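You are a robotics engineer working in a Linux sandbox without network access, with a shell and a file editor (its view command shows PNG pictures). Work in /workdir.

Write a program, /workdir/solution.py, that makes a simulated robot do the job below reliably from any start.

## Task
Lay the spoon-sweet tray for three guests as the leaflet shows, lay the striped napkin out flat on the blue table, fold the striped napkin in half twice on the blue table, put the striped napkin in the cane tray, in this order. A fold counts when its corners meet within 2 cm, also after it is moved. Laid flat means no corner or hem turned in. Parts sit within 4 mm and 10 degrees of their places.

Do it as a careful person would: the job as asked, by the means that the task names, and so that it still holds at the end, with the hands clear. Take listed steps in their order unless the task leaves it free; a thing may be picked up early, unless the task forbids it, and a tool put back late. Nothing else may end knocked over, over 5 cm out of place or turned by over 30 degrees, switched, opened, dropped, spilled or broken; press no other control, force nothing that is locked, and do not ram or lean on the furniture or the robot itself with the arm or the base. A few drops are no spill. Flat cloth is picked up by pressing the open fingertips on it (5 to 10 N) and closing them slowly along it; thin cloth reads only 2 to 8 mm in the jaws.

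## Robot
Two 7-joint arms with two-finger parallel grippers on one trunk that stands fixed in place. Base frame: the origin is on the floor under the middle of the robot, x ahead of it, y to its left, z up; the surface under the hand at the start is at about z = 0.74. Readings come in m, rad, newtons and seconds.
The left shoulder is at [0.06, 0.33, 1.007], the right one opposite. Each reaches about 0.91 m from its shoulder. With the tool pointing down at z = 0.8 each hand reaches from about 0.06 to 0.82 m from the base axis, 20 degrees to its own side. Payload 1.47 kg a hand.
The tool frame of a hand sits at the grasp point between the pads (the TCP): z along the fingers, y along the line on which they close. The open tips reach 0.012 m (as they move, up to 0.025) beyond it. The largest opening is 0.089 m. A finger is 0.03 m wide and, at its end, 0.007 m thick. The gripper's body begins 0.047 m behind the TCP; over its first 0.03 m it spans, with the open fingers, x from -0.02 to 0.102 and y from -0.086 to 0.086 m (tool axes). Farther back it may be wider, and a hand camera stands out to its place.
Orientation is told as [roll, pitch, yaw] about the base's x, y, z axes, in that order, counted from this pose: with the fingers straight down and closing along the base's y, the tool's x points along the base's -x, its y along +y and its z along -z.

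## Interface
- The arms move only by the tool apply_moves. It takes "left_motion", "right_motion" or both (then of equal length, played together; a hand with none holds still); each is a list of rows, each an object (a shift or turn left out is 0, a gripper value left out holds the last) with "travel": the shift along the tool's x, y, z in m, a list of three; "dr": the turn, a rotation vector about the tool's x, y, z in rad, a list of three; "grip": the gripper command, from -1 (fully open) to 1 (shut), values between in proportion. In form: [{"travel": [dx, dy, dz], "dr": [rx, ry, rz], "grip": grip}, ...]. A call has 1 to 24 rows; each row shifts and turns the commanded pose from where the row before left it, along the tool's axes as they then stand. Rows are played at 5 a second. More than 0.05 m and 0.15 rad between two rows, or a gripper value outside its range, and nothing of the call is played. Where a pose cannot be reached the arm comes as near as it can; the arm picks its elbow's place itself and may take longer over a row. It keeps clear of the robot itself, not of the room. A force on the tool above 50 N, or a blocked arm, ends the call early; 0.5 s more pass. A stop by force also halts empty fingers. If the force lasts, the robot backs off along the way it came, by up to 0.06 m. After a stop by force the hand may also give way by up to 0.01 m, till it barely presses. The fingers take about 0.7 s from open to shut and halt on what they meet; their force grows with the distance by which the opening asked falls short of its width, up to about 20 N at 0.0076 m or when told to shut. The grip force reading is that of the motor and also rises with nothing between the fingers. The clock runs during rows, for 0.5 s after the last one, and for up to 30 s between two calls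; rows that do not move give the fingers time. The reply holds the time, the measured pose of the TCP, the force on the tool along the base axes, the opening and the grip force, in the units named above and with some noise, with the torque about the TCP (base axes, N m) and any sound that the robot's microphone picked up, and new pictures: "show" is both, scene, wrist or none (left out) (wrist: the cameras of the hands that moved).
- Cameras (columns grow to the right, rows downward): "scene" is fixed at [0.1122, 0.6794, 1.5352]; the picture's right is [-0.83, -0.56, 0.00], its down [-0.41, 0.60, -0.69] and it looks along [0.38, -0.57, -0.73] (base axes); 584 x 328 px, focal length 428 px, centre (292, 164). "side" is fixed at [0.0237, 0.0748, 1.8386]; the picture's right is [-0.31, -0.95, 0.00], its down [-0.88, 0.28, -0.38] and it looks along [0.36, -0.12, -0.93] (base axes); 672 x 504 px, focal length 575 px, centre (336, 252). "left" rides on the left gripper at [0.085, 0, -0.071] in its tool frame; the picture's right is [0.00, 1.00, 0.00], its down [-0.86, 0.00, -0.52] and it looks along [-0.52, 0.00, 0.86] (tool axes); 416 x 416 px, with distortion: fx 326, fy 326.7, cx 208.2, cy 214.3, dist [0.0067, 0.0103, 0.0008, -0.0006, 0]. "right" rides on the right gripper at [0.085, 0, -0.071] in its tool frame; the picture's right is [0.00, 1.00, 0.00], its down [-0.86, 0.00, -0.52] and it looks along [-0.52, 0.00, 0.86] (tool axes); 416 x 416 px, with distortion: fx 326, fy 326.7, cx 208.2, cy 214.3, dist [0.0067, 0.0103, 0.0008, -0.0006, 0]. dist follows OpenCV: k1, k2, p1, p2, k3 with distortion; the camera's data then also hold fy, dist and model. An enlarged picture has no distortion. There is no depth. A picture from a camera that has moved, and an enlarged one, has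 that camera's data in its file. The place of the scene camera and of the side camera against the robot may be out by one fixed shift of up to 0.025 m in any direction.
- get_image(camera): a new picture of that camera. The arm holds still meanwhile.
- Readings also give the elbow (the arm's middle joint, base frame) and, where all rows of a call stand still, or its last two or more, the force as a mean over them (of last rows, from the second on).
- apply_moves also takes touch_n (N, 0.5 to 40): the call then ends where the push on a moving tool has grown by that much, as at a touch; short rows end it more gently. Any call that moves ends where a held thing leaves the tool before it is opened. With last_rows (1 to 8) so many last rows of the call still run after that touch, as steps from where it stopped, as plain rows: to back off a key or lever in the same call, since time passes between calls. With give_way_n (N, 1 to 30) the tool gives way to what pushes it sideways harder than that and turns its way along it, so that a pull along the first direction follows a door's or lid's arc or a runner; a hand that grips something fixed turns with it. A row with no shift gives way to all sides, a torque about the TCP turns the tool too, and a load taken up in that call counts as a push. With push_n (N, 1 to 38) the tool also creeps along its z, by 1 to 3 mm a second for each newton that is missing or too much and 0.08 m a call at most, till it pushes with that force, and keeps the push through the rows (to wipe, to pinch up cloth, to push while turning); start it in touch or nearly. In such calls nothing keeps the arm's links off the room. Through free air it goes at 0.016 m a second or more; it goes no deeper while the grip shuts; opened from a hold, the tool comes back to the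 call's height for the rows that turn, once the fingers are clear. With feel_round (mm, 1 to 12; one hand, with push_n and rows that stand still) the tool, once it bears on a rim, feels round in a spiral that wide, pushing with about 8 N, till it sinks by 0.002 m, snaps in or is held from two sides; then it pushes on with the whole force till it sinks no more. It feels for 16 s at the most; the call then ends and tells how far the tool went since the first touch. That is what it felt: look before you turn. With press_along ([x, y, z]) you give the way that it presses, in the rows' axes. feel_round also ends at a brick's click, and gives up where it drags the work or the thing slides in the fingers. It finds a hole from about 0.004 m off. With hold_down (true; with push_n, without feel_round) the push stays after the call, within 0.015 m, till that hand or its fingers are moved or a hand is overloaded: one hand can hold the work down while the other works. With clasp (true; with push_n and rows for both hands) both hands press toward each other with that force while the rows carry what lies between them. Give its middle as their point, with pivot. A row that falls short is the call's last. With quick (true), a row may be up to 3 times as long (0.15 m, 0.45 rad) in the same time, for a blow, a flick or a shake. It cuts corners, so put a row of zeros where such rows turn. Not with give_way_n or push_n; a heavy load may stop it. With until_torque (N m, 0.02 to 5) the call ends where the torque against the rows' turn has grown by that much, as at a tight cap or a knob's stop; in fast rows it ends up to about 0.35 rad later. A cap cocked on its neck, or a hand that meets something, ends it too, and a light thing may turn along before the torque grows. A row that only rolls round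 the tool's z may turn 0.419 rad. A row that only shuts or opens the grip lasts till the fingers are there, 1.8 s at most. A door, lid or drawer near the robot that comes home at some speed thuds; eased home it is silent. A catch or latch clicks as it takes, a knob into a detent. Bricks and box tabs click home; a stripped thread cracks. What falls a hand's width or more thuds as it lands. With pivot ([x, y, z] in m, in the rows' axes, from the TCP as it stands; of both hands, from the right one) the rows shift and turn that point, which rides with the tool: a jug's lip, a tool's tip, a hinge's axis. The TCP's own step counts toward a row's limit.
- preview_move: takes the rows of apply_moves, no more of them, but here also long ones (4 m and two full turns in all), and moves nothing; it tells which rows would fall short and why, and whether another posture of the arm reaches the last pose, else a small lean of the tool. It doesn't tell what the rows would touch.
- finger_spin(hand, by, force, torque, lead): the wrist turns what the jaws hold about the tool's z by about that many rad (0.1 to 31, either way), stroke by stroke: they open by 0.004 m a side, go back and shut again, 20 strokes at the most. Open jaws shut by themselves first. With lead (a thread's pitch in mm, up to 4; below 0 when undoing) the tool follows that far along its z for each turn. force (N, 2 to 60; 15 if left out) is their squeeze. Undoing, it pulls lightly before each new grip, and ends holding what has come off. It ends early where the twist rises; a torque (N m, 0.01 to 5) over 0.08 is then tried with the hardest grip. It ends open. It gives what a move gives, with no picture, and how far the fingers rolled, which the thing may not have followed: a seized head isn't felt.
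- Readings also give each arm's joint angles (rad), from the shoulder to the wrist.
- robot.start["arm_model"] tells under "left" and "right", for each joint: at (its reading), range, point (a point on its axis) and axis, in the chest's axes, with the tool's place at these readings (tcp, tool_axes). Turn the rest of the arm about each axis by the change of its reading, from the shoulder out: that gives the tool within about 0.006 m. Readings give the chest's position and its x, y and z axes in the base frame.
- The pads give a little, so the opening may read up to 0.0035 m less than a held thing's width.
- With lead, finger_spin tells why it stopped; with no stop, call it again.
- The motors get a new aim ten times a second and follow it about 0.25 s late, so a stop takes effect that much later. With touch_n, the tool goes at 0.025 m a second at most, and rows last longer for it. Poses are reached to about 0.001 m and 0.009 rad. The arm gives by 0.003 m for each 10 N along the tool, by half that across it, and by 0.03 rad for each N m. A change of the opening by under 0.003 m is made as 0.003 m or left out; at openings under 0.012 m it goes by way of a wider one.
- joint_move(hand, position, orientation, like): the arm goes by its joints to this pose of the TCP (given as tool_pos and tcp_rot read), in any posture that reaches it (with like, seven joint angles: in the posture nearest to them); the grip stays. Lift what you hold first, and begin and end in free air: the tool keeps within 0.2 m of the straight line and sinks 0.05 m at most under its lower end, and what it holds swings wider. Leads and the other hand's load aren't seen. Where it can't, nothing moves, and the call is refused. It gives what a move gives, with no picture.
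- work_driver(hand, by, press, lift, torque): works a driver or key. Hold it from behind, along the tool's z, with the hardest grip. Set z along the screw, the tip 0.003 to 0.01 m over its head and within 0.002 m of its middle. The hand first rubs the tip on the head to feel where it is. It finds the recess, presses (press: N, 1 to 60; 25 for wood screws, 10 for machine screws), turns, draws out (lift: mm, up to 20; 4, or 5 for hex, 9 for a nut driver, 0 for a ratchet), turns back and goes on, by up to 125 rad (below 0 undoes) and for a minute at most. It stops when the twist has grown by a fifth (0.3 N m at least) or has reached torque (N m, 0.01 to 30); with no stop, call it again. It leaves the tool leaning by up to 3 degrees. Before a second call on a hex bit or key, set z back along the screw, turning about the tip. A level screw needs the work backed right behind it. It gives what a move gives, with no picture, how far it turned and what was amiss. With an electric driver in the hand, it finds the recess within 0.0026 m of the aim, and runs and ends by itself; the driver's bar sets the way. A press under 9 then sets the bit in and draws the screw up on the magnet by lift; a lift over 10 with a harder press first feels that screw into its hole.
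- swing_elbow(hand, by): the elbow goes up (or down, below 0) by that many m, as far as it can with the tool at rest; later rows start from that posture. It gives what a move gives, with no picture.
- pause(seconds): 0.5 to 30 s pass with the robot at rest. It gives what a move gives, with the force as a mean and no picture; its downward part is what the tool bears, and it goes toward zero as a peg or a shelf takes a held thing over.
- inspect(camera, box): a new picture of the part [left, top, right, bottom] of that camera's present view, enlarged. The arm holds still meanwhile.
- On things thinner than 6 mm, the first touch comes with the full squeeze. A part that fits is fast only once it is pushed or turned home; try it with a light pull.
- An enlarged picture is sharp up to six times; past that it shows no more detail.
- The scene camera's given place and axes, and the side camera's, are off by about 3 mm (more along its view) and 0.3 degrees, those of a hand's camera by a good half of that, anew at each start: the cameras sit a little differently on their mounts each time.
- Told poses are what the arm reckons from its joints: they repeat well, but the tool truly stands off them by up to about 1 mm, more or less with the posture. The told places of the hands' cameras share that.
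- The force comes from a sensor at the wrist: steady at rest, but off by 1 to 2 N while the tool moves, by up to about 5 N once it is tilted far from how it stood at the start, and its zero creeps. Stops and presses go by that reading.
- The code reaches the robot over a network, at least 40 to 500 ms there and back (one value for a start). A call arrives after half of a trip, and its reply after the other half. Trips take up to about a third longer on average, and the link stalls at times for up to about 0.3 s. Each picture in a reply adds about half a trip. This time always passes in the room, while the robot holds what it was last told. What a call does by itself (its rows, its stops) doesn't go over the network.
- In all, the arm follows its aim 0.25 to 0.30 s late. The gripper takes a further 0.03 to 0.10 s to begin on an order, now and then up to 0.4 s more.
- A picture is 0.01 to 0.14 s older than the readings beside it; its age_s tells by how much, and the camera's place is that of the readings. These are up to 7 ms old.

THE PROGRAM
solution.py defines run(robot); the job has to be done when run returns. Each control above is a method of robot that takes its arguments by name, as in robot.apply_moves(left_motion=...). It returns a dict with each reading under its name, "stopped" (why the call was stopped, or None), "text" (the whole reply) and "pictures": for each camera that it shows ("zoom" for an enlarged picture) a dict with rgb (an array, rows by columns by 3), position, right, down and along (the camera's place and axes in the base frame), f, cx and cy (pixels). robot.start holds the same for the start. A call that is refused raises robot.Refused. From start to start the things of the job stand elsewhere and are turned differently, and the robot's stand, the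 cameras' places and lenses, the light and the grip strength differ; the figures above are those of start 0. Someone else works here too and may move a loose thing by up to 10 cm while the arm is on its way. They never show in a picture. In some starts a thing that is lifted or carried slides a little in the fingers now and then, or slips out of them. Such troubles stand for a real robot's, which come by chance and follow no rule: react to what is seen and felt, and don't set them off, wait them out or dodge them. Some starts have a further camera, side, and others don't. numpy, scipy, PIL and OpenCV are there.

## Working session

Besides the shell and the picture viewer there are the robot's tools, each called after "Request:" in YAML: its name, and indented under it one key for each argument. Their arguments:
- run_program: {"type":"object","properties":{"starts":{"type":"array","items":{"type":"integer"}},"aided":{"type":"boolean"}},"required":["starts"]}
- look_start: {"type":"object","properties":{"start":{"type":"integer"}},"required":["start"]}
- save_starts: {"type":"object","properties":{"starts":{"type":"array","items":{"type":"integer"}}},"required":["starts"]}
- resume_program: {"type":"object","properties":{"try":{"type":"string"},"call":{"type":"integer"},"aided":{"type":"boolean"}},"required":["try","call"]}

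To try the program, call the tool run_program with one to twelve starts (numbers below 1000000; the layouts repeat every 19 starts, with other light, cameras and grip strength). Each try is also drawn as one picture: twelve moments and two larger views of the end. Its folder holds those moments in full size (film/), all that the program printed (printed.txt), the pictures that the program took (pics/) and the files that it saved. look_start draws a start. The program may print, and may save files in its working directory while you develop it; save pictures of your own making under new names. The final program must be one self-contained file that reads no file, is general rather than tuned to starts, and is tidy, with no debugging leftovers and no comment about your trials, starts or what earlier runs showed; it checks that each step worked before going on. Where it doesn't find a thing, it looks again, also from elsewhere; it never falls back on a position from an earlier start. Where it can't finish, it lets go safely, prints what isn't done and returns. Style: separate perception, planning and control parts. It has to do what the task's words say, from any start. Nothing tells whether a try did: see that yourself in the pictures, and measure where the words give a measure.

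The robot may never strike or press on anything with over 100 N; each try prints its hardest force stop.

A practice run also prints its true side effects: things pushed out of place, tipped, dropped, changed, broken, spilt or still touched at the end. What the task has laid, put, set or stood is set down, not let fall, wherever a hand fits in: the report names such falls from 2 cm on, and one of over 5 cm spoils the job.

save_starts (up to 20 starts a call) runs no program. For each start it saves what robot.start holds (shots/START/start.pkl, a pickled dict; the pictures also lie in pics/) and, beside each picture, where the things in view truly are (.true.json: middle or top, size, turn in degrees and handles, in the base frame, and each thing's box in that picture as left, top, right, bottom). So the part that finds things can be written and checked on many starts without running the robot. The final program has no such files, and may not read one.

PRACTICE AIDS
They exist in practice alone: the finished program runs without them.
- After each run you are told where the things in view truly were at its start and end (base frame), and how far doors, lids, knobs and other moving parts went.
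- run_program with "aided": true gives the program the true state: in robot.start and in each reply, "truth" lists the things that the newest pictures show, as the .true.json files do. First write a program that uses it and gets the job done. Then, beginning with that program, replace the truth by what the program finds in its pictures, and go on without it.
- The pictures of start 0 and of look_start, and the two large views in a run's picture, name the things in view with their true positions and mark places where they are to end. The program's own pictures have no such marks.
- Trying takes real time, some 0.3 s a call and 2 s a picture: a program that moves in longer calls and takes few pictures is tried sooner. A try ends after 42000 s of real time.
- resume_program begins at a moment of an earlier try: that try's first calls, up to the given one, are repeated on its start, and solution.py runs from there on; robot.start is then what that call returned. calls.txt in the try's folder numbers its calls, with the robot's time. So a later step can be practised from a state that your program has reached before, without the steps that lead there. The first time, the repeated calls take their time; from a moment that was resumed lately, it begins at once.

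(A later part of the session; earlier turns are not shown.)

```bash
cd /workdir; cat dev/p1_geometry.py dev/xj.py dev/xr.py dev/xlib2.py dev/p9_run.py dev/build.py dev/debug.py
```

```text
"""Lays the spoon-sweet tray, then spreads, folds and stows the striped napkin."""
import copy
import itertools
from dataclasses import dataclass, field, replace

import cv2
import numpy as np
from scipy import ndimage, optimize
from scipy.spatial.transform import Rotation

# ======================================================================================
# Geometry
# ======================================================================================

TABLE_Z = 0.74
HANDS = ("left", "right")
SIDE = {"left": 1, "right": -1}
SHOULDER = {"left": np.array([0.06, 0.33, 1.007]), "right": np.array([0.06, -0.33, 1.007])}
TOOL_DOWN = np.diag([-1.0, 1.0, -1.0])
CAMERA_AT = np.array([0.085, 0.0, -0.071])
CAMERA_PITCH = 0.543
MAX_OPENING = 0.0887
UP = np.array([0.0, 0.0, 1.0])


class Trouble(Exception):
    """A step that cannot be completed."""


def wrap(angle, period=2 * np.pi):
    return (angle + period / 2) % period - period / 2


def unit(v):
    v = np.asarray(v, float)
    return v / max(np.linalg.norm(v), 1e-12)


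def heading(angle):
    return np.array([np.cos(angle), np.sin(angle)])


def bearing(v):
    return float(np.arctan2(v[1], v[0]))


def turn2(angle):
    c, s = np.cos(angle), np.sin(angle)
    return np.array([[c, -s], [s, c]])


def dist(a, b):
    return float(np.linalg.norm(np.asarray(a, float) - np.asarray(b, float)))


def patch(xs, ys):
    return np.array(list(itertools.product(np.atleast_1d(xs), np.atleast_1d(ys))))


def lifted(xy, height):
    """Table points raised to a height over the table top."""
    xy = np.asarray(xy, float)[..., :2]
    z = np.broadcast_to(TABLE_Z + np.asarray(height, float), xy.shape[:-1])
    return np.concatenate([xy, z[..., None]], -1)


def rotation(vector):
    return cv2.Rodrigues(np.asarray(vector, float))[0]


class Pose:
    """A tool pose: place, turn about the vertical, and the way the fingers lean from straight down."""

    def __init__(self, p, yaw=0.0, lean=(0.0, 0.0)):
        self.p, self.yaw, self.lean = np.array(p, float), float(yaw), np.array(lean, float)
        self.R = rotation([self.lean[1], -self.lean[0], 0.0]) @ rotation([0.0, 0.0, self.yaw]) @ TOOL_DOWN

    @staticmethod
    def from_axes(p, R, near_yaw):
        z = R[:, 2]
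        lean = unit(z[:2]) * np.arctan2(np.hypot(z[0], z[1]), -z[2])
        upright = rotation([lean[1], -lean[0], 0.0]).T @ R @ TOOL_DOWN
        return Pose(p, near_yaw + wrap(bearing(upright[:, 0]) - near_yaw), lean)

    @property
    def xy(self):
        return self.p[:2]

    @property
    def height(self):
        return self.p[2] - TABLE_Z

    def at(self, p):
        return Pose(p, self.yaw, self.lean)

    def moved(self, xy=(0.0, 0.0), up=0.0):
        return self.at(self.p + [xy[0], xy[1], up])

    def at_height(self, height):
        return self.at(lifted(self.p, height))

    def mix(self, other, t):
        return Pose(self.p + (other.p - self.p) * t, self.yaw + (other.yaw - self.yaw) * t,
                    self.lean + (other.lean - self.lean) * t)


def arm_links(hand, pose):
    """With the elbow up: the wrist's place from the shoulder, and the ways of the forearm and of the link after it."""
    z = pose.R[:, 2]
    flange = pose.p - 0.247 * z - SHOULDER[hand]
    out = unit([flange[0], flange[1], 0.0])
    link = unit(out - (out @ z) * z)
    for _ in range(4):
        wrist = flange - 0.076 * link
        span = np.linalg.norm(wrist)
        ahead = wrist / span
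        upward = unit(UP - ahead[2] * ahead)
        dip = np.arccos(np.clip((0.3512 ** 2 + span ** 2 - 0.2977 ** 2) / (2 * 0.3512 * span), -1, 1)) + 0.2225
        forearm = np.cos(dip) * ahead - np.sin(dip) * upward
        link = unit(forearm - (forearm @ z) * z)
    return wrist, forearm, link


def arm_posture(hand, pose):
    """The distance from shoulder to wrist, the wrist's bend, and the tool's turn on the wrist."""
    wrist, forearm, link = arm_links(hand, pose)
    bend = np.arccos(np.clip(forearm @ pose.R[:, 2], -1, 1)) * np.sign(link[:2] @ wrist[:2])
    turn = np.arctan2(link @ -pose.R[:, 1], link @ -pose.R[:, 0]) % (2 * np.pi)
    return np.linalg.norm(wrist), bend, turn


def arms_apart(poses):
    """The room between the two arms, from the shoulders to the hands' cameras."""
    points, radii = [], np.array([0.115, 0.1, 0.09] + [0.055] * 7 + [0.05, 0.045, 0.025])
    for hand in HANDS:
        pose, (wrist, forearm, _) = poses[hand], arm_links(hand, poses[hand])
        points.append(np.vstack([SHOULDER[hand] + np.outer((0.0, 0.33, 0.66), wrist - 0.28 * forearm),
                                 SHOULDER[hand] + wrist - np.outer((0.28, 0.21, 0.14, 0.07, 0.0), forearm),
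                                 pose.p - np.outer((0.247, 0.18, 0.12, 0.07), pose.R[:, 2]), pose.p + pose.R @ CAMERA_AT]))
    return (np.linalg.norm(points[0][:, None] - points[1], axis=-1) - radii[:, None] - radii).min()


def reach_margin(hand, pose):
    """Positive where the arm takes the pose with room to spare; roughly in metres."""
    span, bend, turn = arm_posture(hand, pose)
    return min(0.638 - span, span - 0.165, 0.1 * (bend - 0.2), 0.1 * (np.pi - 0.35 - abs(turn - np.pi)))


def wound(hand, pose):
    """The same pose, with its yaw counted on the branch that the wrist's last joint can follow."""
    ahead = bearing(pose.p - 0.2 * pose.R[:, 2] - SHOULDER[hand])
    near = ahead + arm_posture(hand, pose)[2]
    return Pose(pose.p, near + wrap(pose.yaw - near), pose.lean)


def viewing_pose(target, distance, yaw, slant, row=0.0):
    """The tool pose whose camera sees a point from that distance, `slant` off the vertical toward `yaw`,
    `row` rad above the picture's middle."""
    pose = Pose([0, 0, 0], yaw, heading(yaw) * (slant + row - CAMERA_PITCH))
    sight = np.append(heading(yaw) * np.sin(slant), -np.cos(slant))
    return pose.at(np.asarray(target, float) - distance * sight - pose.R @ CAMERA_AT)


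def tip_length(opening):
    """How far the fingertips reach beyond the TCP."""
    return float(np.interp(opening, [0.0, 0.02, 0.04, 0.05, 0.062, 0.075, MAX_OPENING],
                           [0.0248, 0.025, 0.024, 0.0228, 0.0208, 0.0175, 0.012]))

import random
LIMIT = 78 * 60
def _truth(self, tag):
    r = self.arms.robot; A = self.arms
    tips = np.array([A.pose(h).p + TIP_LENGTH * A.pose(h).R[:, 2] for h in HANDS])
    r.get_image(camera='right')
    t = [t for t in r.truth or [] if t['name'] == 'striped napkin']
    note('STAGE', tag, r.n, str(dict(tips=np.round(tips, 4).tolist(), C=t[0]['own_corners'] if t else None, w=[A.opening(h) for h in HANDS])))
def _fold(self, cloth, folds):
    OPT.update(clamp=random.choice((0.005, 0.012)), ridge=0.02); note('OPT', *(['clamp=%g' % OPT['clamp']] if folds else []))
    carry = plan_fold(cloth, folds, self.site, self.scene.table, self.scene.solids())
    if not carry or carry.margin < -0.008:
        note('NOFOLD', carry and carry.margin); self.spread(cloth); raise Setback("it lies out of reach")
    note('FOLD', carry.up[0], carry.down[-1], carry.margin)
    (self.clamp_ridge if folds else self.pinch_up)(cloth, carry)
    if folds: _truth(self, 'C')
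    self.trace(carry, carry.up, 0.12)
    if folds: _truth(self, 'H')
    self.trace(carry, carry.down, 0.12)
    if folds: _truth(self, 'std')
    self.release(carry)
NapkinFolder.fold = _fold
_view = NapkinFolder.view
def _timed_view(self):
    if _time.time() - _T0 > LIMIT: raise Trouble('time')
    return _view(self)
NapkinFolder.view = _timed_view
def run(robot):
    random.seed(ticket()); OPT.update(rounds=60, again=True)
    B = Bench(robot); B.survey()
    try: TrayLayer(B).lay()
    except Trouble as t: note('TROUBLE', t)
    note('TRAY DONE', robot.n); robot.tag = 'cloth'
    try: NapkinFolder(B).tidy_away()
    except Trouble as t: note('TROUBLE', t)
    for hand in HANDS: B.park(hand)
import os, pickle
NAME = '221'
VS = [(0.039, 10, 0.014, 0.003), (0.039, 6, 0.014, 0.003), (0.046, 10, 0.02, 0.004)]
def restore(robot, name):
    B = Bench(robot); B.arms.rest(); f = '/workdir/dev/state_%s.pk' % name
    if os.path.exists(f):
        st = pickle.load(open(f, 'rb')); B.scene.napkin = st.pop('napkin')
        for k, v in st.items():
            kind = {'table': None, 'tray': TRAY, 'block': BLOCK, 'basket': BASKET, 'leaflet': LEAFLET}[k]
            setattr(B.scene, k, Thing(kind or Kind('table', v[2], 0, 0), v[0], v[1]))
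    else:
        B.survey(); pickle.dump(dict({k: (t.xy, t.yaw, t.kind.half) for k in ('table', 'tray', 'block', 'basket', 'leaflet') for t in [getattr(B.scene, k)]}, napkin=B.scene.napkin), open(f, 'wb'))
    return B
def _truth(self, tag):
    r = self.arms.robot; A = self.arms
    tips = np.array([A.pose(h).p + TIP_LENGTH * A.pose(h).R[:, 2] for h in HANDS])
    r.get_image(camera='right')
    t = [t for t in r.truth or [] if t['name'] == 'striped napkin']
    note('STAGE', tag, r.n, str(dict(tips=np.round(tips, 4).tolist(), C=t[0]['own_corners'] if t else None, w=[A.opening(h) for h in HANDS])))
VS = [(0.04, 0.015, 0.055, 8, 0.026, 0.006), (0.04, 0.03, 0.06, 8, 0.03, 0.012)]
def gather(F, hand, stop, push, high):
    A = F.arms
    F.work_jaws({hand: np.zeros(2)}, stop, push, round((A.opening(hand) - stop) / 0.005))
    _truth(F, 'P')
    A.go(hand, A.pose(hand).moved(up=0.0007 * push + 0.001), speed=0.03)
    A.go(hand, A.pose(hand).at_height(TIP_LENGTH + high), speed=0.03)
    A.robot.get_image(camera=hand); note('SNAP', 'U', A.robot.n)
    A.play({hand: [dict(STILL, grip=grip_command(o)) for o in (*np.arange(stop - 0.006, 0.0135, -0.006), 0.0, 0.0)]})
    note('CLAMP', hand, A.opening(hand), A.squeeze(hand))
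def run(robot):
    V = ticket(); robot.tag = 'cloth'
    B = restore(robot, NAME); F = NapkinFolder(B); S = B.scene; A = B.arms
    F.site = plan_site(S.table, [s for s in S.solids() if s is not S.basket]); note('TRAY DONE')
    cloth = F.view(); w, lift, w2, push, stop, high = VS[V]; note('VARIANT', VS[V])
    FOLD_STYLES[1] = style = Style(w, push, inset=0.012)
    carry = plan_fold(cloth, 1, F.site, S.table, S.solids())
    C = np.array([t for t in robot.truth if t['name'] == 'striped napkin'][0]['own_corners'])[:, :2].mean(0)
    oh, sp = sorted(HANDS, key=lambda h: dist(carry.pinches[h].xy, C))
    note('FOLD', carry.up[0], carry.down[-1], carry.margin)
    F.come_over(None, {hand: carry.start_pose(hand) for hand in HANDS}, w)
    A.go(oh, A.pose(oh).at_height(0.065), opening=w2)
    note('PINCH', 'l r', carry.margin, style)
    gather(F, sp, 0.014, 10, 0.003)
    A.go(sp, A.pose(sp).at_height(TIP_LENGTH + lift), speed=0.04); _truth(F, 'T')
    robot.get_image(camera=oh); note('SNAP', 'T', robot.n)
    A.go(oh, carry.start_pose(oh).at_height(0.04))
    gather(F, oh, stop, push, high)
    _truth(F, 'S'); robot.get_image(camera=oh); note('SNAP', 'S', robot.n)
    F.trace(carry, carry.up, 0.12); _truth(F, 'H')
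    F.trace(carry, carry.down, 0.12); _truth(F, 'std')
    F.release(carry); F.view()

class Y(X):
    def slide_basket(s, shift):
        A, B, S = s.arms, s.bench, s.scene; P = rim_grasp(S.basket, shift)
        B.travel('right', P.at_height(0.08), 0.03); A.go('right', P, speed=0.1); A.set_opening(['right'], 0.0, rows=4)
        note('RIM', A.opening('right'))
        A.go('right', A.pose('right').moved(shift), speed=0.1); A.set_opening(['right'], 0.025); A.go('right', A.pose('right').moved(up=0.06))
        S.basket.xy = S.basket.xy + shift
    def choose(s, hand, xy, yaw, later=(), w=0.04):
        def margin(y):
            first = wound(hand, Pose(lifted(xy, 0.025), y)); m = [np.pi - abs(arm_posture(hand, first)[2] - np.pi)]
            c = clearance([first], hand_points(w), s.scene.solids())[0]
            for p, turn in later:
                q = Pose(p, first.yaw + turn); m.append(np.pi - abs(arm_posture(hand, q)[2] - np.pi) if abs(wound(hand, q).yaw - q.yaw) < 1 else -1)
            return min(min(m), 1.0) + 0.01 * min(m) - 3 * (c < 0.003)
        return wound(hand, Pose(lifted(xy, 0.025), max((yaw, yaw + np.pi), key=margin)))
    def ramp(s, shifts, opening, rows, **kw):
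        A = s.arms
        return A.play({h: [{'grip': float(g), 'travel': (A.pose(h).R.T @ np.append(d, 0) / rows).tolist()} for g in np.linspace(grip_command(A.opening(h)), grip_command(opening), rows + 1)[1:]] for h, d in shifts.items()}, **kw)
    def pinch(s, poses, opening=0.038, push=6, shifts=None):
        A = s.arms; shifts = shifts or {h: np.zeros(2) for h in poses}
        for h, P in poses.items(): s.bench.travel(h, P.at_height(0.07), opening)
        A.follow({h: [P.at_height(0.034)] for h, P in poses.items()}, speed=0.12)
        for h, P in poses.items(): A.go(h, P.at_height(0.015), speed=0.02, touch_n=2)
        s.ramp(shifts, 0.0, 8, push_n=push)
        for k in range(3):
            todo = [h for h in poses if A.squeeze(h) < 10]
            if todo: A.set_opening(todo, 0.0, rows=3, push_n=push)
        note('PINCH', {h: A.opening(h) for h in poses})
        return all(A.opening(h) > 0.0006 for h in poses)
    def unpinch(s, shifts, w=0.038, push=3):
        for h in shifts: s.arms.go(h, s.arms.pose(h).at_height(0.015), speed=0.02, touch_n=2)
        s.ramp(shifts, w, 6, push_n=push)
    def quad(s, name, spot, d=0.45):
        v = s.look('right', spot, d, name); chart = ClothMap([v.without(s.scene.solids())], Grid.around(spot, 0.25, 0.001)); o = cloth_outline(chart, spot)
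        q = quadrangle(o); note('QUAD', name, [round(dist(q[i], q[i - 1]) * 1000) for i in range(4)], 'corners apart', [round(dist(s.C[i, :2], s.C[j, :2]) * 1000) for i, j in ((0, 1), (1, 2), (2, 3), (3, 0), (0, 2), (1, 3))])
        return q
    def stretch(s, at, span, top, step=0.006):
        A = s.arms; u = unit(at(span, 'left').xy - at(span, 'right').xy); A.rest(0.5); f0 = (A.force('right') - A.force('left'))[:2] @ u / 2; f = 0
        while span < top:
            span += step; A.follow({h: [at(span, h)] for h in HANDS}); f = (A.force('right') - A.force('left'))[:2] @ u / 2 - f0
            if f > 0.8: break
        note('SPAN', span, f); return span - 0.004


def run(robot):
    bench = Bench(robot)
    try:
        bench.survey()
        TrayLayer(bench).lay()
        NapkinFolder(bench).tidy_away()
    except Trouble as trouble:
        print("Not done:", trouble)
    for hand in HANDS:
        bench.park(hand)
import sys,glob,re
args=sys.argv[1:]
src=''.join(open(f).read() for f in sorted(glob.glob('/workdir/dev/p[0-9]*.py'),key=lambda f:f.replace('_','0')))
if 'final' in args:
    src=re.sub(r'(?m)^\s*note\(.*\)\n','',src)
else:
    for a in args: src+='\n'+open(a).read()
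    src+=open('/workdir/dev/debug.py').read()
open('/workdir/solution.py','w').write(src)
compile(src,'solution.py','exec')

# ---- debug wrapper (not in the final program)
import pickle as _pk, time as _time, builtins as _bi, traceback as _tb
_log = open('log.txt', 'w'); _T0 = _time.time()
def note(*a):
    if a and a[0] == 'HANG':
        if OPT.get('watch'):
            r = a[1]; A = Arms(r); A.readings = r.last; m = (A.pose('left').p + A.pose('right').p) / 2 - [0, 0, 0.14]; p = _SPY[0].start0
            d = m - p['position']; u = p['cx'] + p['f'] * (d @ p['right']) / (d @ p['along']); v = p['cy'] + p['f'] * (d @ p['down']) / (d @ p['along'])
            try: r.inspect(camera='scene', box=[int(max(u - 85, 0)), int(max(v - 85, 0)), int(min(u + 85, 584)), int(min(v + 85, 328))]); note('SNAP hang', r.n)
            except Exception as e: note(e)
        return
    if a and a[0] == 'CLOTH':
        c = a[1]; t = [t for t in _SPY[0].truth or [] if t['name'] == 'striped napkin']; C = np.array(t[0]['own_corners']) if t else None
        return note('SNAP view', a[2], 'share %.2f' % c.share, 'box', np.round(2000 * np.sort(c.box().kind.half)).astype(int), 'd', round(1000 * c.flaw().depth),
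                    *(['T', t[0]['lies_open'], [round(dist(C[i], C[j]) * 1000) for i, j in ((0, 1), (1, 2), (2, 3), (3, 0), (0, 2), (1, 3))], 'z', np.round((C[:, 2] - .74) * 1000).astype(int)] if t else []))
    with np.printoptions(precision=4, suppress=True, linewidth=200):
        _bi.print(*[round(x, 4) if isinstance(x, float) else x for x in a], file=_log); _log.flush()
Pose.__repr__ = lambda s: 'P(%.4f %.4f h%.4f y%.2f l%.2f,%.2f)' % (s.p[0], s.p[1], s.p[2]-TABLE_Z, s.yaw, *s.lean)
class Spy:
    def __init__(s, robot):
        s._r = robot; s.start = robot.start; s.Refused = robot.Refused; s.n = 0; s.last = robot.start; s.truth = robot.start.get('truth'); s.tag = ''; s.start0 = robot.start.get('pictures', {}).get('scene')
    def __getattr__(s, name):
        f = getattr(s._r, name)
        def call(**kw):
            rep = f(**kw); s.n += 1
            import sys
            fr = sys._getframe(1); chain = []
            while fr and len(chain) < 9: chain.append(fr.f_code.co_name); fr = fr.f_back
            chain = [c for c in chain if c not in ('play', 'follow', 'go', 'picture', 'run', '_run', '<module>', '_run_code', '_run_module_as_main','<listcomp>','<genexpr>')][:3]
            if 'time_s' in rep:
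                s.last = rep; A = Arms(s); A.readings = rep
                hs = [h for h in HANDS if h + '_motion' in kw or kw.get('hand') == h] or (list(HANDS) if name == 'pause' else [])
                ex = [l[:30]+'..'+l[-80:] if 'reach' in l else l[:75] for l in rep['text'].split('\n') if not l.startswith(('time_s','left_','right_','chest','left joints','right joints','stops so'))]
                ex = ['touch' if 'force on the tool changed' in e else e for e in ex]
                note('  #%d t%.0f/%.0f %s' % (s.n, rep['time_s'], _time.time()-_T0, '<'.join(chain)), *['%s %r F%s w%.4f g%.0f' % (h[0].upper(), A.pose(h), str(rep[h+'_ft_force']).replace(' ',''), rep[h+'_width'], rep[h+'_grip_force']) for h in hs], *ex)
            for k, p in rep.get('pictures', {}).items():
                s.truth = rep.get('truth')
                _pk.dump(dict(p, truth=rep.get('truth'), camera=kw.get('camera'), box=kw.get('box'), readings={a: b for a, b in s.last.items() if a.startswith(('left_', 'right_', 'time'))}, chain=chain), open('c%03d.pkl' % s.n, 'wb'))
                nap = [t for t in rep.get('truth') or [] if t['name'] == 'striped napkin']
                note('  #%d pic %s %s' % (s.n, kw.get('camera'), '<'.join(chain)), *([str(nap[0]['own_corners']).replace(' ',''), nap[0]['lies_open']] if nap and s.tag == 'cloth' else []))
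            return rep
        return call
_refresh = Scene.refresh
def _spy_refresh(self, view, thing, held=(), **kw):
    masked = view.without([o for o in (*self.upright(), *held) if o is not thing]); before = (thing.xy, thing.yaw)
    r = _refresh(self, view, thing, held, **kw)
    n = _SPY[0].n; _pk.dump(dict(n=n, kind=thing.kind.name, before=before, after=(thing.xy, thing.yaw), lift=thing.lift, clear=np.packbits(masked.clear), eye=view.eye, axes=view.axes, ok=r), open('f%03d_%s.pk' % (n, thing.kind.name[-4:]), 'wb'))
    return r
Scene.refresh = _spy_refresh
_align = Scene.align_tray
def _spy_align(self, view, landmark, held):
    masked = view.without([*self.upright(), held]); b = self.tray.xy; r = _align(self, view, landmark, held); n = _SPY[0].n
    _pk.dump(dict(n=n, kind=landmark.kind.name, radius=landmark.kind.radius, before=(landmark.xy, landmark.yaw), after=(landmark.xy + self.tray.xy - b, landmark.yaw), lift=0, clear=np.packbits(masked.clear), eye=view.eye, axes=view.axes, ok=r), open('f%03d_align.pk' % n, 'wb'))
    return r
Scene.align_tray = _spy_align
_SPY = []
_run = run
def run(robot):
    try:
        _SPY.append(Spy(robot)); return _run(_SPY[0])
    except Exception:
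        note(_tb.format_exc()); raise

Tip.__repr__ = lambda s: 'Tip(%.3f %.3f t%.1f l%.2f)' % (*s.xy, s.turn, s.likeness)
Line.__repr__ = lambda s: 'Line(%.3f %.3f y%.2f s%.3f h%.3f)' % (*s.middle, s.yaw, s.span, s.height)
def ticket():
    import os
    for i in range(100):
        try: os.close(os.open('/workdir/dev/tickets/%d' % i, os.O_CREAT | os.O_EXCL)); return i
        except FileExistsError: pass
def save(name, *things):
    _pk.dump(things, open(name, 'wb'))
```

```bash
cd /workdir; cat dev/t28.py; python3 dev/t28.py '045*' 1 | head -60
```

```text
# fold stages: corners relative to the held line: (along the line from its middle, ahead, down) in mm
import sys,re,glob,ast,numpy as np
F=int(sys.argv[2])
for d in sorted(glob.glob('/workdir/runs/'+sys.argv[1])):
    on=False; C0=None
    for l in open(d+'/log.txt'):
        m=re.match(r'  #\d+ pic right look<view.*?(\[\[.*\]\])',l)
        if m:
            C0=np.array(ast.literal_eval(m[1]))
            if on:
                D=sorted(np.linalg.norm(a-b) for i,a in enumerate(C0) for b in C0[:i]); print('    R', 'E%.0f'%(1000*D[-1]) if F==2 else 'e%.0f %.0f'%(1000*D[0],1000*D[1]), l.split()[0]); on=False
        if l.startswith('FOLD'):
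            on=(float(re.search(r' s([\d.]+)',l)[1])<0.2)==(F==2); pre=C0
        if on and l.startswith('PINCH'): print(d[-3:],re.search(r'opening=([\d.]+), push=(\d+)',l).groups(),*l.split()[1:3])
        if on and l.startswith('STAGE'):
            w=l.split(None,3); x=ast.literal_eval(w[3])
            if x['C'] is None: continue
            T=np.array(x['tips']); C=np.array(x['C']); a=(T[0]-T[1])[:2]; s=np.linalg.norm(a); a/=s; b=np.array([a[1],-a[0]]); mid=T.mean(0)
            rel=lambda C:np.c_[(C[:,:2]-mid[:2])@a,(C[:,:2]-mid[:2])@b,mid[2]-C[:,2]]*1000
            if w[1] in 'PC':
                R0=rel(pre); order=np.lexsort((R0[:,0]*(F==1)+R0[:,2]*(F==2),R0[:,1]>0)); print('    0 s%.0f'%(s*1000),*['%4.0f %4.0f    |'%tuple(r[:2]) for r in R0[order]])
            R=rel(C)[order]; D=sorted(np.linalg.norm(p-q) for i,p in enumerate(C) for q in C[:i])
            print('%5s     '%w[1],*['%4.0f %4.0f %3.0f|'%tuple(r) for r in R],('E%.0f'%(1000*D[-1]) if F==2 else 'e%.0f %.0f'%(1000*D[0],1000*D[1])) if w[1]!='P' else '')
232 ('0.037', '7') l2.1 r2.1
    R e9 12 #875
233 ('0.037', '7') l2.3 r2.3
    R e9 22 #376
233 ('0.037', '7') l2.1 r2.1
    R e2 9 #563
233 ('0.037', '7') l2.1 r2.1
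    R e9 10 #793
234 ('0.037', '7') l2.2 r2.2
    R e3 7 #642
234 ('0.037', '7') l2.2 r2.2
    R e16 26 #835
237 ('0.037', '7') l2.0 r2.0
    R e24 35 #613
239 ('0.037', '7') l1.9 r1.9
    R e11 18 #430
239 ('0.037', '7') l1.9 r1.9
    R e12 12 #621
240 ('0.037', '7') l1.9 r1.9
    R e4 8 #1506
241 ('0.037', '7') l2.0 r2.0
    R e4 5 #669
243 ('0.037', '7') l1.9 r1.9
    R e11 13 #368
243 ('0.037', '7') l1.9 r1.9
    R e7 17 #726
    R e242 260 #723
246 ('0.037', '7') l2.0 r6.7
    R e22 214 #741
    R e255 257 #828
246 ('0.037', '7') l5.5 r0.8
    R e9 35 #846
    R e260 264 #901
246 ('0.037', '7') l2.0 r1.5
    R e4 17 #916
247 ('0.037', '7') l2.0 r2.0
    R e7 10 #404
250 ('0.037', '7') l2.1 r2.1
    R e9 15 #638
250 ('0.037', '7') l2.1 r2.1
    R e5 10 #743
```

```bash
cd /workdir; cat dev/t42.py; cat dev/raw.py; cat dev/t40.py; cat dev/cl.py; cat dev/lib.py
```

```text
# fold 2 outcomes with the lower layer's protrusion before, and decomposition of the error afterwards
import sys,re,glob,ast,numpy as np
rows=[]
for pat in sys.argv[1:]:
  for d in sorted(glob.glob('/workdir/runs/'+pat)):
    on=False; C0=None; f1=None
    for l in open(d+'/log.txt'):
        m=re.match(r'  #\d+ pic right look<view.*?(\[\[.*\]\])',l)
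        if m: C0=np.array(ast.literal_eval(m[1]))
        if l.startswith('SNAP view') and on and C0 is not None:
            on=False
            if not p: continue
            a,b=L[0],L[1]; ahead=np.array([np.cos(a[2]),np.sin(a[2])]); along=np.array([-ahead[1],ahead[0]])
            rel=np.c_[(pre[:,:2]-a[:2])@along,(pre[:,:2]-a[:2])@ahead]
            sg=np.sign(rel[:,0].mean())
            A=[i for i in range(4) if rel[i,1]>0]; B=[i for i in range(4) if rel[i,1]<=0]
            if len(A)!=2: continue
            # lower layer = the adjacent pair with the smaller summed z
            pairs=[(i,j) for i in A for j in B if (i-j)%2]
            lo,hi=sorted(pairs,key=lambda q:pre[q[0],2]+pre[q[1],2])
            prot=[sg*(rel[lo[k],0]-rel[hi[k],0])*1000 for k in (0,1)]; sh=[(rel[lo[k],1]-rel[hi[k],1])*1000 for k in (0,1)]
            ah=np.array([np.cos(b[2]),np.sin(b[2])]); al=np.array([-ah[1],ah[0]])*sg
            R=np.c_[(C0[:,:2]-b[:2])@al,(C0[:,:2]-b[:2])@ah]*1000; way=-np.sign(R[:,1].mean()); R[:,1]*=-way
            k=0 if way>0 else 1
            order=[hi[k],lo[k],lo[1-k],hi[1-k]]
            P=C0[:,None]-C0
            print(d[-12:-9],d[-3:],'prot %3.0f %3.0f sh %3.0f %3.0f'%(*prot,*sh),'mid %3.0f %3.0f in %2.0f'%(500*(rel[lo[0],1]+rel[lo[1],1]),500*(rel[hi[0],1]+rel[hi[1],1]),1000*(sg*(rel[lo[0],0]+rel[lo[1],0])/2-a[3]/2)),'%-20s'%p,'E%3.0f'%(1000*np.linalg.norm(P,axis=-1).max()),'| side',*['%4.0f'%R[i,0] for i in order],'| len',*['%4.0f'%R[i,1] for i in order],'| z',*['%2.0f'%(1000*(C0[i,2]-.74)) for i in order],'#'+l.split()[2], 'Lopen' if sg>0 else 'Ropen')
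        if l.startswith('FOLD'):
            L=[np.array(list(map(float,x))) for x in re.findall(r'Line\((\S+) (\S+) y(\S+) s(\S+) ',l)]
            on=len(L)==2 and L[0][3]<0.2; pre=C0; p=None
        if on and l.startswith('PINCH'):
            m=re.search(r'opening=([\d.]+), push=(\d+)',l)
            p=('%s/%s '%m.groups() if m else '')+' '.join(l.split()[1:3])[:20]
# raw.py cols size 'run*:nameregex' ... : raw SNAP pictures
import sys,re,glob,pickle,cv2,numpy as np
cols,size=int(sys.argv[1]),int(sys.argv[2]); T=[]
for a in sys.argv[3:]:
    pat,names=a.split(':')
    for d in sorted(glob.glob(f'/workdir/runs/{pat}')):
        L=[('',n) for n in names.split(',')] if names[0].isdigit() else [l.split()[1:3] for l in open(d+'/log.txt') if l.startswith('SNAP') and re.fullmatch(names,l.split()[1])]
        for nm,n in L:
            o=cv2.resize(pickle.load(open(f'{d}/c{int(n):03d}.pkl','rb'))['rgb'],(size,size),interpolation=cv2.INTER_AREA); cv2.putText(o,d.split('/')[-1][:12]+' '+nm+' #'+n,(3,13),0,0.42,(255,255,0),1); T.append(o)
while len(T)%cols: T.append(T[0]*0)
cv2.imwrite('/workdir/v/a.png',np.vstack([np.hstack(T[i:i+cols]) for i in range(0,len(T),cols)])[...,::-1])
# zoom on the worst corner: t40.py cols size run:k,k (index of views, negative from the end)
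import sys; sys.path.insert(0,'/workdir/dev')
from t5 import *
S=Scene(); S.table=Thing(Kind('t',(3,3),0,0),np.zeros(2),0); S.solids=lambda:[]
cols,size=int(sys.argv[1]),int(sys.argv[2]); T=[]
for a in sys.argv[3:]:
    pat,ks=a.split(':'); d=glob.glob(f'/workdir/runs/{pat}')[0]; N=[int(l.split()[2]) for l in open(d+'/log.txt') if l.startswith('SNAP view')]
    for k in ks.split(','):
        n=N[int(k)]; v=load(f'{d}/c{n:03d}.pkl'); t=[t for t in v.truth if t['name']=='striped napkin'][0]; C=np.array(t['own_corners'])
        c=Cloth([v],Grid.around(t['centre'][:2],0.26,0.001),S); f=c.flaw(); W=0.05; g=Grid.around(f.xy-0.02*f.outward,W,2*W/size)
        o=cv2.remap(v.picture['rgb'],v.project(lifted(g.xy,0.001)).astype(np.float32),None,cv2.INTER_CUBIC)[size-1::-1,size-1::-1].copy()
        for i,p in enumerate(C):
            q=size-1-(p[:2]-g.low)/g.cell; q=(int(round(q[1])),int(round(q[0]))); cv2.circle(o,q,3,(0,255,0),1); cv2.putText(o,'%d:%d'%(i,round((p[2]-.74)*1000)),(q[0]+4,q[1]-3),0,0.4,(0,0,255),1)
        cv2.putText(o,'%s#%s d%.0f'%(d[-3:],n,1000*f.depth),(3,13),0,0.4,(255,255,255),1); T.append(o)
montage(T,cols)
# compact cloth log: cl.py 'run*'
import sys,glob,re
for d in sorted(glob.glob('/workdir/runs/'+sys.argv[1]),key=lambda s:int(s.split('start')[-1])):
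    out=[]; on=False; opt={}
    for l in open(d+'/log.txt'):
        w=l.split()
        if l.startswith('TRAY DONE'): on=True
        if l.startswith('TROUBLE'): out.append('!'+l[8:50].strip())
        if not on: continue
        if l.startswith('OPT'): opt=dict(x.split('=') for x in w[1:])
        if l.startswith('SNAP view'):
            s=float(w[4]); m=re.search(r'box \[ ?(\d+) +(\d+)\] d (-?\d+)(?: T ([\d.]+) \[(.*?)\])?',l); D=sorted(map(int,m[5].split(','))) if m[5] else [0]*6
            x='d'+m[3] if s>0.85 else 'e%d[%s,%s]d%s'%(D[1],m[1],m[2],m[3]) if D[1]<50 and D[2]>220 else 'E%d[%s,%s]d%s'%(D[5],m[1],m[2],m[3]) if D[5]<90 else ''
            out.append('| #%s %d%s'%(w[2],round(s*100),x))
        elif l.startswith('WIPE'): out.append('WIPE%s'%opt.get('wipe',''))
        elif l.startswith('TURN'): out.append('TURN%.0f%s'%(57.3*float(w[2]),'' if float(w[3])>0 else 'no'))
        elif l.startswith('FLIP'): out.append('FLIP')
        elif l.startswith('TUG'): out.append('HI' if re.search(r'h0\.3',l) else 'tug')
        elif l.startswith('FOLD'): out.append('FOLD(%s)'%'/'.join('%.0f'%(1000*float(opt[k])) for k in ('clamp','ridge') if k in opt))
        elif l.startswith('STOW'): out.append('STOW')
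        elif l.startswith('PINCH'):
            m=re.search(r'opening=([\d.]+), push=(\d+), cover=([\d.]+), inset=([\d.]+), turn=([\d.]+)',l)
            k={('0.038','6'):'',('0.038','3'):'L',('0.038','4'):'A',('0.05','10'):'F',('0.044','3'):'I',('0.038','5'):'',('0.038','8'):'',('0.05','7'):'F',('0.06','8'):''}.get((m[1],m[2]),'%s/%s:'%(m[1][3:],m[2]))
            out.append(k+'/'.join(x[1:] for x in w[1:3] if x[0] in 'lr'))
        elif l.startswith('SETBACK'): out.append('x'+w[-2][:4]+w[-1][:4])
        elif l.startswith('ALL'): out.append('DONE')
        elif l.startswith('TRACE'): out.append('t:'+w[1])
        elif l.startswith('Traceback'): out.append('CRASH')
    print(d.split('start')[-1],' '.join(out)); print()
import glob,pickle,sys,os
_src=''.join(open(f).read() for f in sorted(glob.glob('/workdir/dev/p[0-9]*.py'),key=lambda f:f.replace('_','0')))
def note(*a): print(*a)
exec(compile(_src,'src','exec'))
np.set_printoptions(precision=4,suppress=True,linewidth=200)
def load(f,mount=np.zeros(6)):
    p=pickle.load(open(f,'rb')); h=p['camera']
    class R: start=p['readings']
    A=Arms(R); v=View(p,h,A.pose(h),A.opening(h),mount); v.file=f; v.truth=p['truth']; return v
def views(d,mount=np.zeros(6)): return [load(f,mount) for f in sorted(glob.glob(f'/workdir/runs/{d}/c*.pkl'))]
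def known(V,name):
    o={}
    for v in V:
        for t in v.truth or []:
            if t['name']==name and 'centre' in t: o[tuple(t['centre'])]=t
    return list(o.values())
def montage(T,cols,out='/workdir/v/a.png'):
    T=list(T)
    while len(T)%cols: T.append(T[0]*0)
    cv2.imwrite(out,np.vstack([np.hstack(T[i:i+cols]) for i in range(0,len(T),cols)])[...,::-1])
def plane(v,o,a,b,ha,hb,res,step=0.01,grid=0.3):
    S,T=np.meshgrid(np.arange(-ha,ha,res),np.arange(hb,-hb,-res))
    uv=v.project(np.array(o)+S[...,None]*np.array(a)+T[...,None]*np.array(b)).astype(np.float32)
    im=cv2.remap(v.picture['rgb'],uv,None,cv2.INTER_CUBIC); ov=im.copy()
    for k in range(-40,41):
        u=int(round((k*step+ha)/res)); w=int(round((hb-k*step)/res)); col=(255,0,0) if k==0 else (255,255,0) if k%5==0 else (255,255,255)
        cv2.line(ov,(u,0),(u,5000),col,1); cv2.line(ov,(0,w),(5000,w),col,1)
    return cv2.addWeighted(im,1-grid,ov,grid,0)
def overlay(v,things,scale=1.0,label=''):
    im=v.picture['rgb'].copy(); im[v.clear==0]=(im[v.clear==0]*0.6+(0,0,60)).astype(np.uint8); im=cv2.resize(im,None,fx=scale,fy=scale,interpolation=cv2.INTER_CUBIC if scale>=1 else cv2.INTER_AREA)
    for t in things:
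        (pts,nrm,h,rays),n=sight_edges(v,t,0.002); r=misfit(v,(pts,nrm,h,rays),t)
        for e in t.kind.edges:
            P=t.outward(e.points); N=e.normals@turn2(t.yaw).T; H=t.lift+e.height
            for u in v.project(lifted(P,H)): cv2.circle(im,tuple(((u+0.5)*scale).astype(int).tolist()),1,(255,0,0),-1)
        for u,a in zip(v.project(lifted(t.outward(pts),h+t.lift)),r): cv2.circle(im,tuple(((u+0.5)*scale).astype(int).tolist()),1,(0,255,0) if abs(a)<1.5 else (255,255,0),-1)
    cv2.putText(im,v.file.split('/')[-1][:-4]+' '+label,(4,14),0,0.45,(255,255,0),1)
    return im
def refreshes(d,pat='*'):
    out=[]
    for f in sorted(glob.glob(f'/workdir/runs/{d}/f[0-9]*_{pat}.pk')):
        r=pickle.load(open(f,'rb')); v=load(f'/workdir/runs/{d}/c{r["n"]:03d}.pkl'); v.eye,v.axes=r['eye'],r['axes']
        m=copy.copy(v); m.clear=np.unpackbits(r['clear'])[:416*416].reshape(416,416); r['v'],r['m']=v,m; r['chain']=v.picture['chain']; out.append(r)
    return out
KINDS={k.name:k for k in (TRAY,JAR,GLASS,DISH,BLOCK,BASKET)}
```

```bash
cd /workdir; python3 dev/t28.py '034*' 1 | head -70
```

```text
195 ('0.036', '7') l2.0 r2.0
    0 s259 -137 -130    |  137 -130    | -138  136    |  138  137    |
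    P      -139 -115  -0|  136 -115  -0| -140  121  -0|  138  122  -3| 
    H      -139    3 119|  135    5 117| -138    9 123|  137   12 123| e7 9
   L8      -139 -115   5|  136 -118   6| -138 -118   6|  138 -116   6| e3 3
    R e2 3 #383
195 ('0.04', '7') l2.0 r2.0
    0 s255 -133 -134    |  143 -134    | -133  129    |  130  133    |
    P      -134 -119  -1|  145 -118  -0| -133  115  -9|  133  114 -10| 
    H      -131   -3 121|  145    8 119| -131   29 114|  128   27 110| e28 33
  L30      -128 -122   3|  147 -116   7| -130 -108   3|  137  -99   7| e15 19
    R e15 19 #516
196 ('0.04', '7') l4.3 r2.0
    0 s253 -129 -135    |  142 -139    | -132  138    |  139  137    |
    P      -132 -118  -5|  142 -124  -0| -135  123  -0|  138  119   3| 
    H      -129  -18 120|  140   -7 124| -134   -4 125|  136   -4 124| e5 16
   L8      -133  119   7|  142  119   4| -135  124   5|  135  122   2| e6 8
    R e6 8 #428
197 ('0.044', '7') l10.9 r2.0
    0 s259 -139 -135    |  124 -139    | -130  130    |  143  130    |
    P      -144 -115  -0|  125 -122  -2| -130  116  -8|  143  113  -0| 
    H      -140    3 116|  123  -22 120| -127   17 116|  144  -19 107| e19 25
  L30      -138  116   3|  126  120   7| -126  119  -5|  145  111   7| e14 21
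    R e41 43 #632
198 ('0.036', '7') l1.9 r1.9
    0 s258 -122 -137    |  147 -136    | -129  131    |  136  135    |
    P      -128 -119  -1|  143 -124  -0| -133  117  -2|  135  120  -0| 
    H      -125  -26 120|  140   -8 123| -131  -10 121|  134    5 124| e14 17
   L8      -127  117   8|  144  113   8| -132  119   6|  135  123   6| e6 14
    R e6 14 #408
198 ('0.044', '7') l1.9 r1.9
    0 s257 -134 -135    |  140 -134    | -119  124    |  142  139    |
    P      -137 -119  -4|  135 -118  -0| -122  110 -12|  140  121  -0| 
    H      -134  -13 123|  133  -19 118| -114   15 112|  139   -7 124| e15 36
   L8      -137  118   3|  137  113   6| -120  109  -8|  138  123   6| e10 22
    R e11 22 #613
199 ('0.044', '7') l2.0 r2.0
    0 s259 -140 -133    |  117 -121    | -130  137    |  141  135    |
    P      -146 -111  -4|  117 -103 -26| -136  116  -4|  139  120  -0| 
    H      -138    1 121|  121  -10 115| -130   21 121|  142    7 121| e22 28
   L8      -137 -120   0|  119 -105 -22| -133 -118   6|  144 -118   6| e8 40
    R e8 40 #1043
199 ('0.04', '7') l2.0 r2.0
    0 s253 -131 -135    |  134 -137    | -129  129    |  134  127    |
    P      -136 -118  -0|  139 -120  -0| -134  118  -0|  136  114  -0| 
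    H      -134    1 117|  137    1 124| -132    4 118|  129    3 112| e3 15
  L30      -133 -120   7|  139 -120   3| -134 -109   5|  136 -114   4| e7 11
    R e7 11 #1182
200 ('0.036', '7') l1.9 r2.2
    0 s259 -133 -136    |  141 -135    | -140  134    |  137  137    |
    P      -138 -118   0|  138 -121   0| -144  115   0|  134  121  -1| 
    H      -114   -9 111|  131    2 124| -144   -4 117|  132    5 124| e3 31
  L30      -130 -117   6|  138 -119   7| -144 -117   4|  133 -120   7| e5 15
    R e6 15 #660
202 ('0.036', '7') l2.4 r2.4
    0 s254 -139 -134    |  134 -136    | -133  138    |  135  138    |
    P      -135 -121  -0|  138 -120  -2| -134  123  -0|  136  123  -0| 
    H      -134   -6 123|  138  -10 124| -133   -6 121|  135   -5 124| e2 5
  L30      -133  123   6|  142  119   6| -132  123   5|  136  122   1| e1 8
    R e1 8 #394
202 ('0.036', '7') l2.0 r2.0
    0 s253 -132 -128    |  137 -135    | -131  136    |  131  128    |
    P      -131 -114 -11|  141 -121  -0| -138  121  -7|  132  114  -0| 
    H      -131  -19 115|  137  -12 122| -137   13 120|  129    3 120| e18 33
   L8      -121   98   7|  139  118   7| -137  119  -7|  128  119   7| e11 30
    R e12 30 #582
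203 ('0.04', '7') l2.0 r1.6
    0 s254 -134 -132    |  131 -132    | -140  139    |  132  135    |
    P      -139  -94  -0|  128 -117 -12| -144  120 -11|  130  120  -2| 
    H      -140  -16 101|  119  -24 117| -141   22 122|  129    9 124| e36 43
```

```bash
cd /workdir; python3 dev/t28.py '045*' 2 | head -110
```

```text
232 ('0.06', '10') r2.7 l3.3
    0 s107   66 -137    |   58 -139    |   55  133    |   62  138    |
    C        47 -121  11|   41 -126  13|   31  117   8|   36  123  13| E249
    H        47   -3 124|   38   -2 134|   36   20 117|   32   15 131| E28
  std        52 -121   8|   41 -127   8|   37  -97   6|   37 -118   8| E31
    R E31 #899
233 ('0.06', '10') l3.2 r2.8
    0 s108  -64 -132    |  -65 -141    |  -60  138    |  -47  120    |
    C       -39 -121  11|  -30 -139  13|  -49  116  13|  -36  104  14| E256
    H       -44  -22 119|   35  -16 133|  -47   18 121|   -9  -20 125| E89
  std       -48 -117   3|    1 -155   7|  -53 -111   2|  -29 -120  -3| E70
    R E70 #402
233 ('0.06', '10') l9.2 r2.1
    0 s112  -62 -137    |  -61 -137    |  -68  133    |  -66  136    |
    C       -53 -114  11|  -52 -115  12|  -53  123   5|  -45  137  12| E252
    H       -51  -23 116|  -48   -7 120|  -63   24 116|  -39   38 133| E65
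  std       -58 -116   0|  -51 -115   5|  -65 -112   7|  -39 -145   7| E42
    R E41 #586
233 ('0.06', '10') l6.0 r2.8
    0 s110  -70 -140    |  -71 -137    |  -61  132    |  -61  139    |
    C       -58 -109   6|  -61 -109  11|  -36  124   2|  -33  138   8| E249
    H       -57  -13 109|  -52    3 123|  -34   34 124|  -35   42 135| E65
  std       -64 -107  -1|  -53 -114   8|  -29 -107   8|  -37 -118   8| E36
    R E35 #818
234 ('0.06', '10') r2.5 l9.7
    0 s111   68 -133    |   71 -139    |   65  134    |   62  136    |
    C        51 -119   9|   55 -118   9|   52  112   7|   47  119   7| E238
    H        22  -11 138|   54  -12 118|   55   31 104|   29    5 137| E64
  std        27 -138  -1|   62 -112   8|   62  -88   8|   37 -127   8| E61
    R E61 #665
234 ('0.06', '10') r2.9 l2.5
    0 s110   68 -133    |   56 -134    |   45  124    |   66  139    |
    C        39 -120   5|   33 -123   7|   23  107  10|   45  123  17| E246
    H        38  -25 118|   26   14 132|   15   32 120|   47   23 120| E61
  std        49 -111  -7|   36 -128  -2|   19 -109   8|   61  -95   6| E44
    R E44 #859
237 ('0.06', '10') l3.2 r2.0
    0 s110  -67 -130    |  -34 -124    |  -52  129    |  -67  138    |
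    C       -54 -108  10|  -33 -101  16|  -41  103   3|  -36  134  16| E242
    H       -55  -36 101|  -21   -1 108|  -33   24 106|  -20   39 133| E89
  std       -59 -111   7|  -33 -103   7|  -18  -56   7|  -35  -89   7| E68
    R E67 #635
239 ('0.06', '10') r4.3 l2.8
    0 s111   65 -129    |   61 -138    |   64  132    |   66  138    |
    C        56 -101  -0|   55 -111  15|   54  103   7|   57  111  15| E222
    H        57  -29 107|   53  -21 119|   63   16 104|   59   -4 119| E45
  std        59 -109  -5|   59 -114   7|   62  -88   8|   64 -112   7| E26
    R E26 #453
239 ('0.06', '10') r2.5 l8.7
    0 s111   68 -131    |   60 -140    |   68  130    |   66  140    |
    C        51 -115  11|   41 -122  13|   52  109  12|   49  121  17| E243
    H        30  -15 130|   44   -6 120|   60   21 108|   23   16 135| E52
  std        37 -127  -5|   59 -114   8|   62  -89   8|   31 -108   8| E47
    R E48 #643
240 ('0.06', '10') l4.4 r3.3
    0 s111  -70 -138    |  -67 -136    |  -62  133    |  -61  140    |
    C       -61 -108   9|  -56 -110  12|  -54  105  10|  -53  111  12| E222
    H       -67  -12 109|  -60  -11 116|  -64    3 105|  -59   -9 116| E18
  std       -71 -106   3|  -62 -112   5|  -66  -93   8|  -65 -111   5| E19
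    R E19 #1530
241 ('0.06', '10') l9.7 r2.0
    0 s111  -65 -140    |  -63 -136    |  -66  136    |  -64  137    |
    C       -52 -124  11|  -43 -129  13|  -57  125   9|  -53  131  11| E260
    H       -45  -19 128|   28   -2 133|  -55   14 131|   -4   65 127| E93
  std       -49 -124  -1|   22 -138 -23|  -57 -125   7|   -6  -99   7| E86
    R E87 #692
243 ('0.06', '10') r2.9 l8.4
    0 s111   67 -138    |   62 -127    |   65  136    |   61  145    |
    C        52 -118  10|   45 -118  11|   52  112   6|   42  125  10| E244
    H        52    6 118|    1    1 142|   60   26 108|   20   21 135| E72
  std        68 -112   5|    6 -140   5|   65 -101   8|   29 -115   8| E71
    R E70 #390
243 ('0.06', '10') r2.4 l3.1
    0 s108   58 -137    |   65 -134    |   66  133    |   68  136    |
    C        51 -108  -2|   51 -111  11|   44  106  -9|   43  121  -4| E232
    H        66  -28  92|   60    6 105|   46   60  75|   48   51  95| E92
  std        62 -105 -11|   45 -104   6|   56  -72   5|   49  -96   2| E37
    R E38 #749
247 ('0.06', '10') l3.1 r9.7
    0 s109  -67 -131    |  -69 -140    |  -63  142    |  -60  136    |
    C       -48 -112  14|  -47 -124  16|  -44  126  11|  -42  122  16| E250
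    H       -56  -20 110|  -27   13 135|  -48   19 124|  -16   16 135| E59
  std       -58 -111   7|  -33 -139   8|  -51 -115   6|  -15 -120   8| E43
    R E43 #427
250 ('0.06', '10') l2.7 r3.3
    0 s110  -70 -131    |  -68 -140    |  -51  126    |  -61  134    |
    C       -59 -107  12|  -58 -110  13|  -48   97   7|  -60  100  13| E210
    H       -63  -12 109|  -56  -11 120|  -44    9 112|  -55    6 109| E28
  std       -63 -109   5|  -61 -115   8|  -42 -103   8|  -58  -99   6| E22
    R E22 #659
250 ('0.06', '10') l3.9 r3.6
    0 s110  -63 -130    |  -64 -135    |  -65  136    |  -67  136    |
    C       -53 -102   7|  -55 -106  15|  -58  106  12|  -57  110  17| E216
    H       -56  -14 111|  -56   -9 120|  -55   16 116|  -55    6 124| E30
  std       -57 -109  -7|  -58 -115   2|  -60 -107   7|  -55 -119   6| E16
    R E16 #766
```

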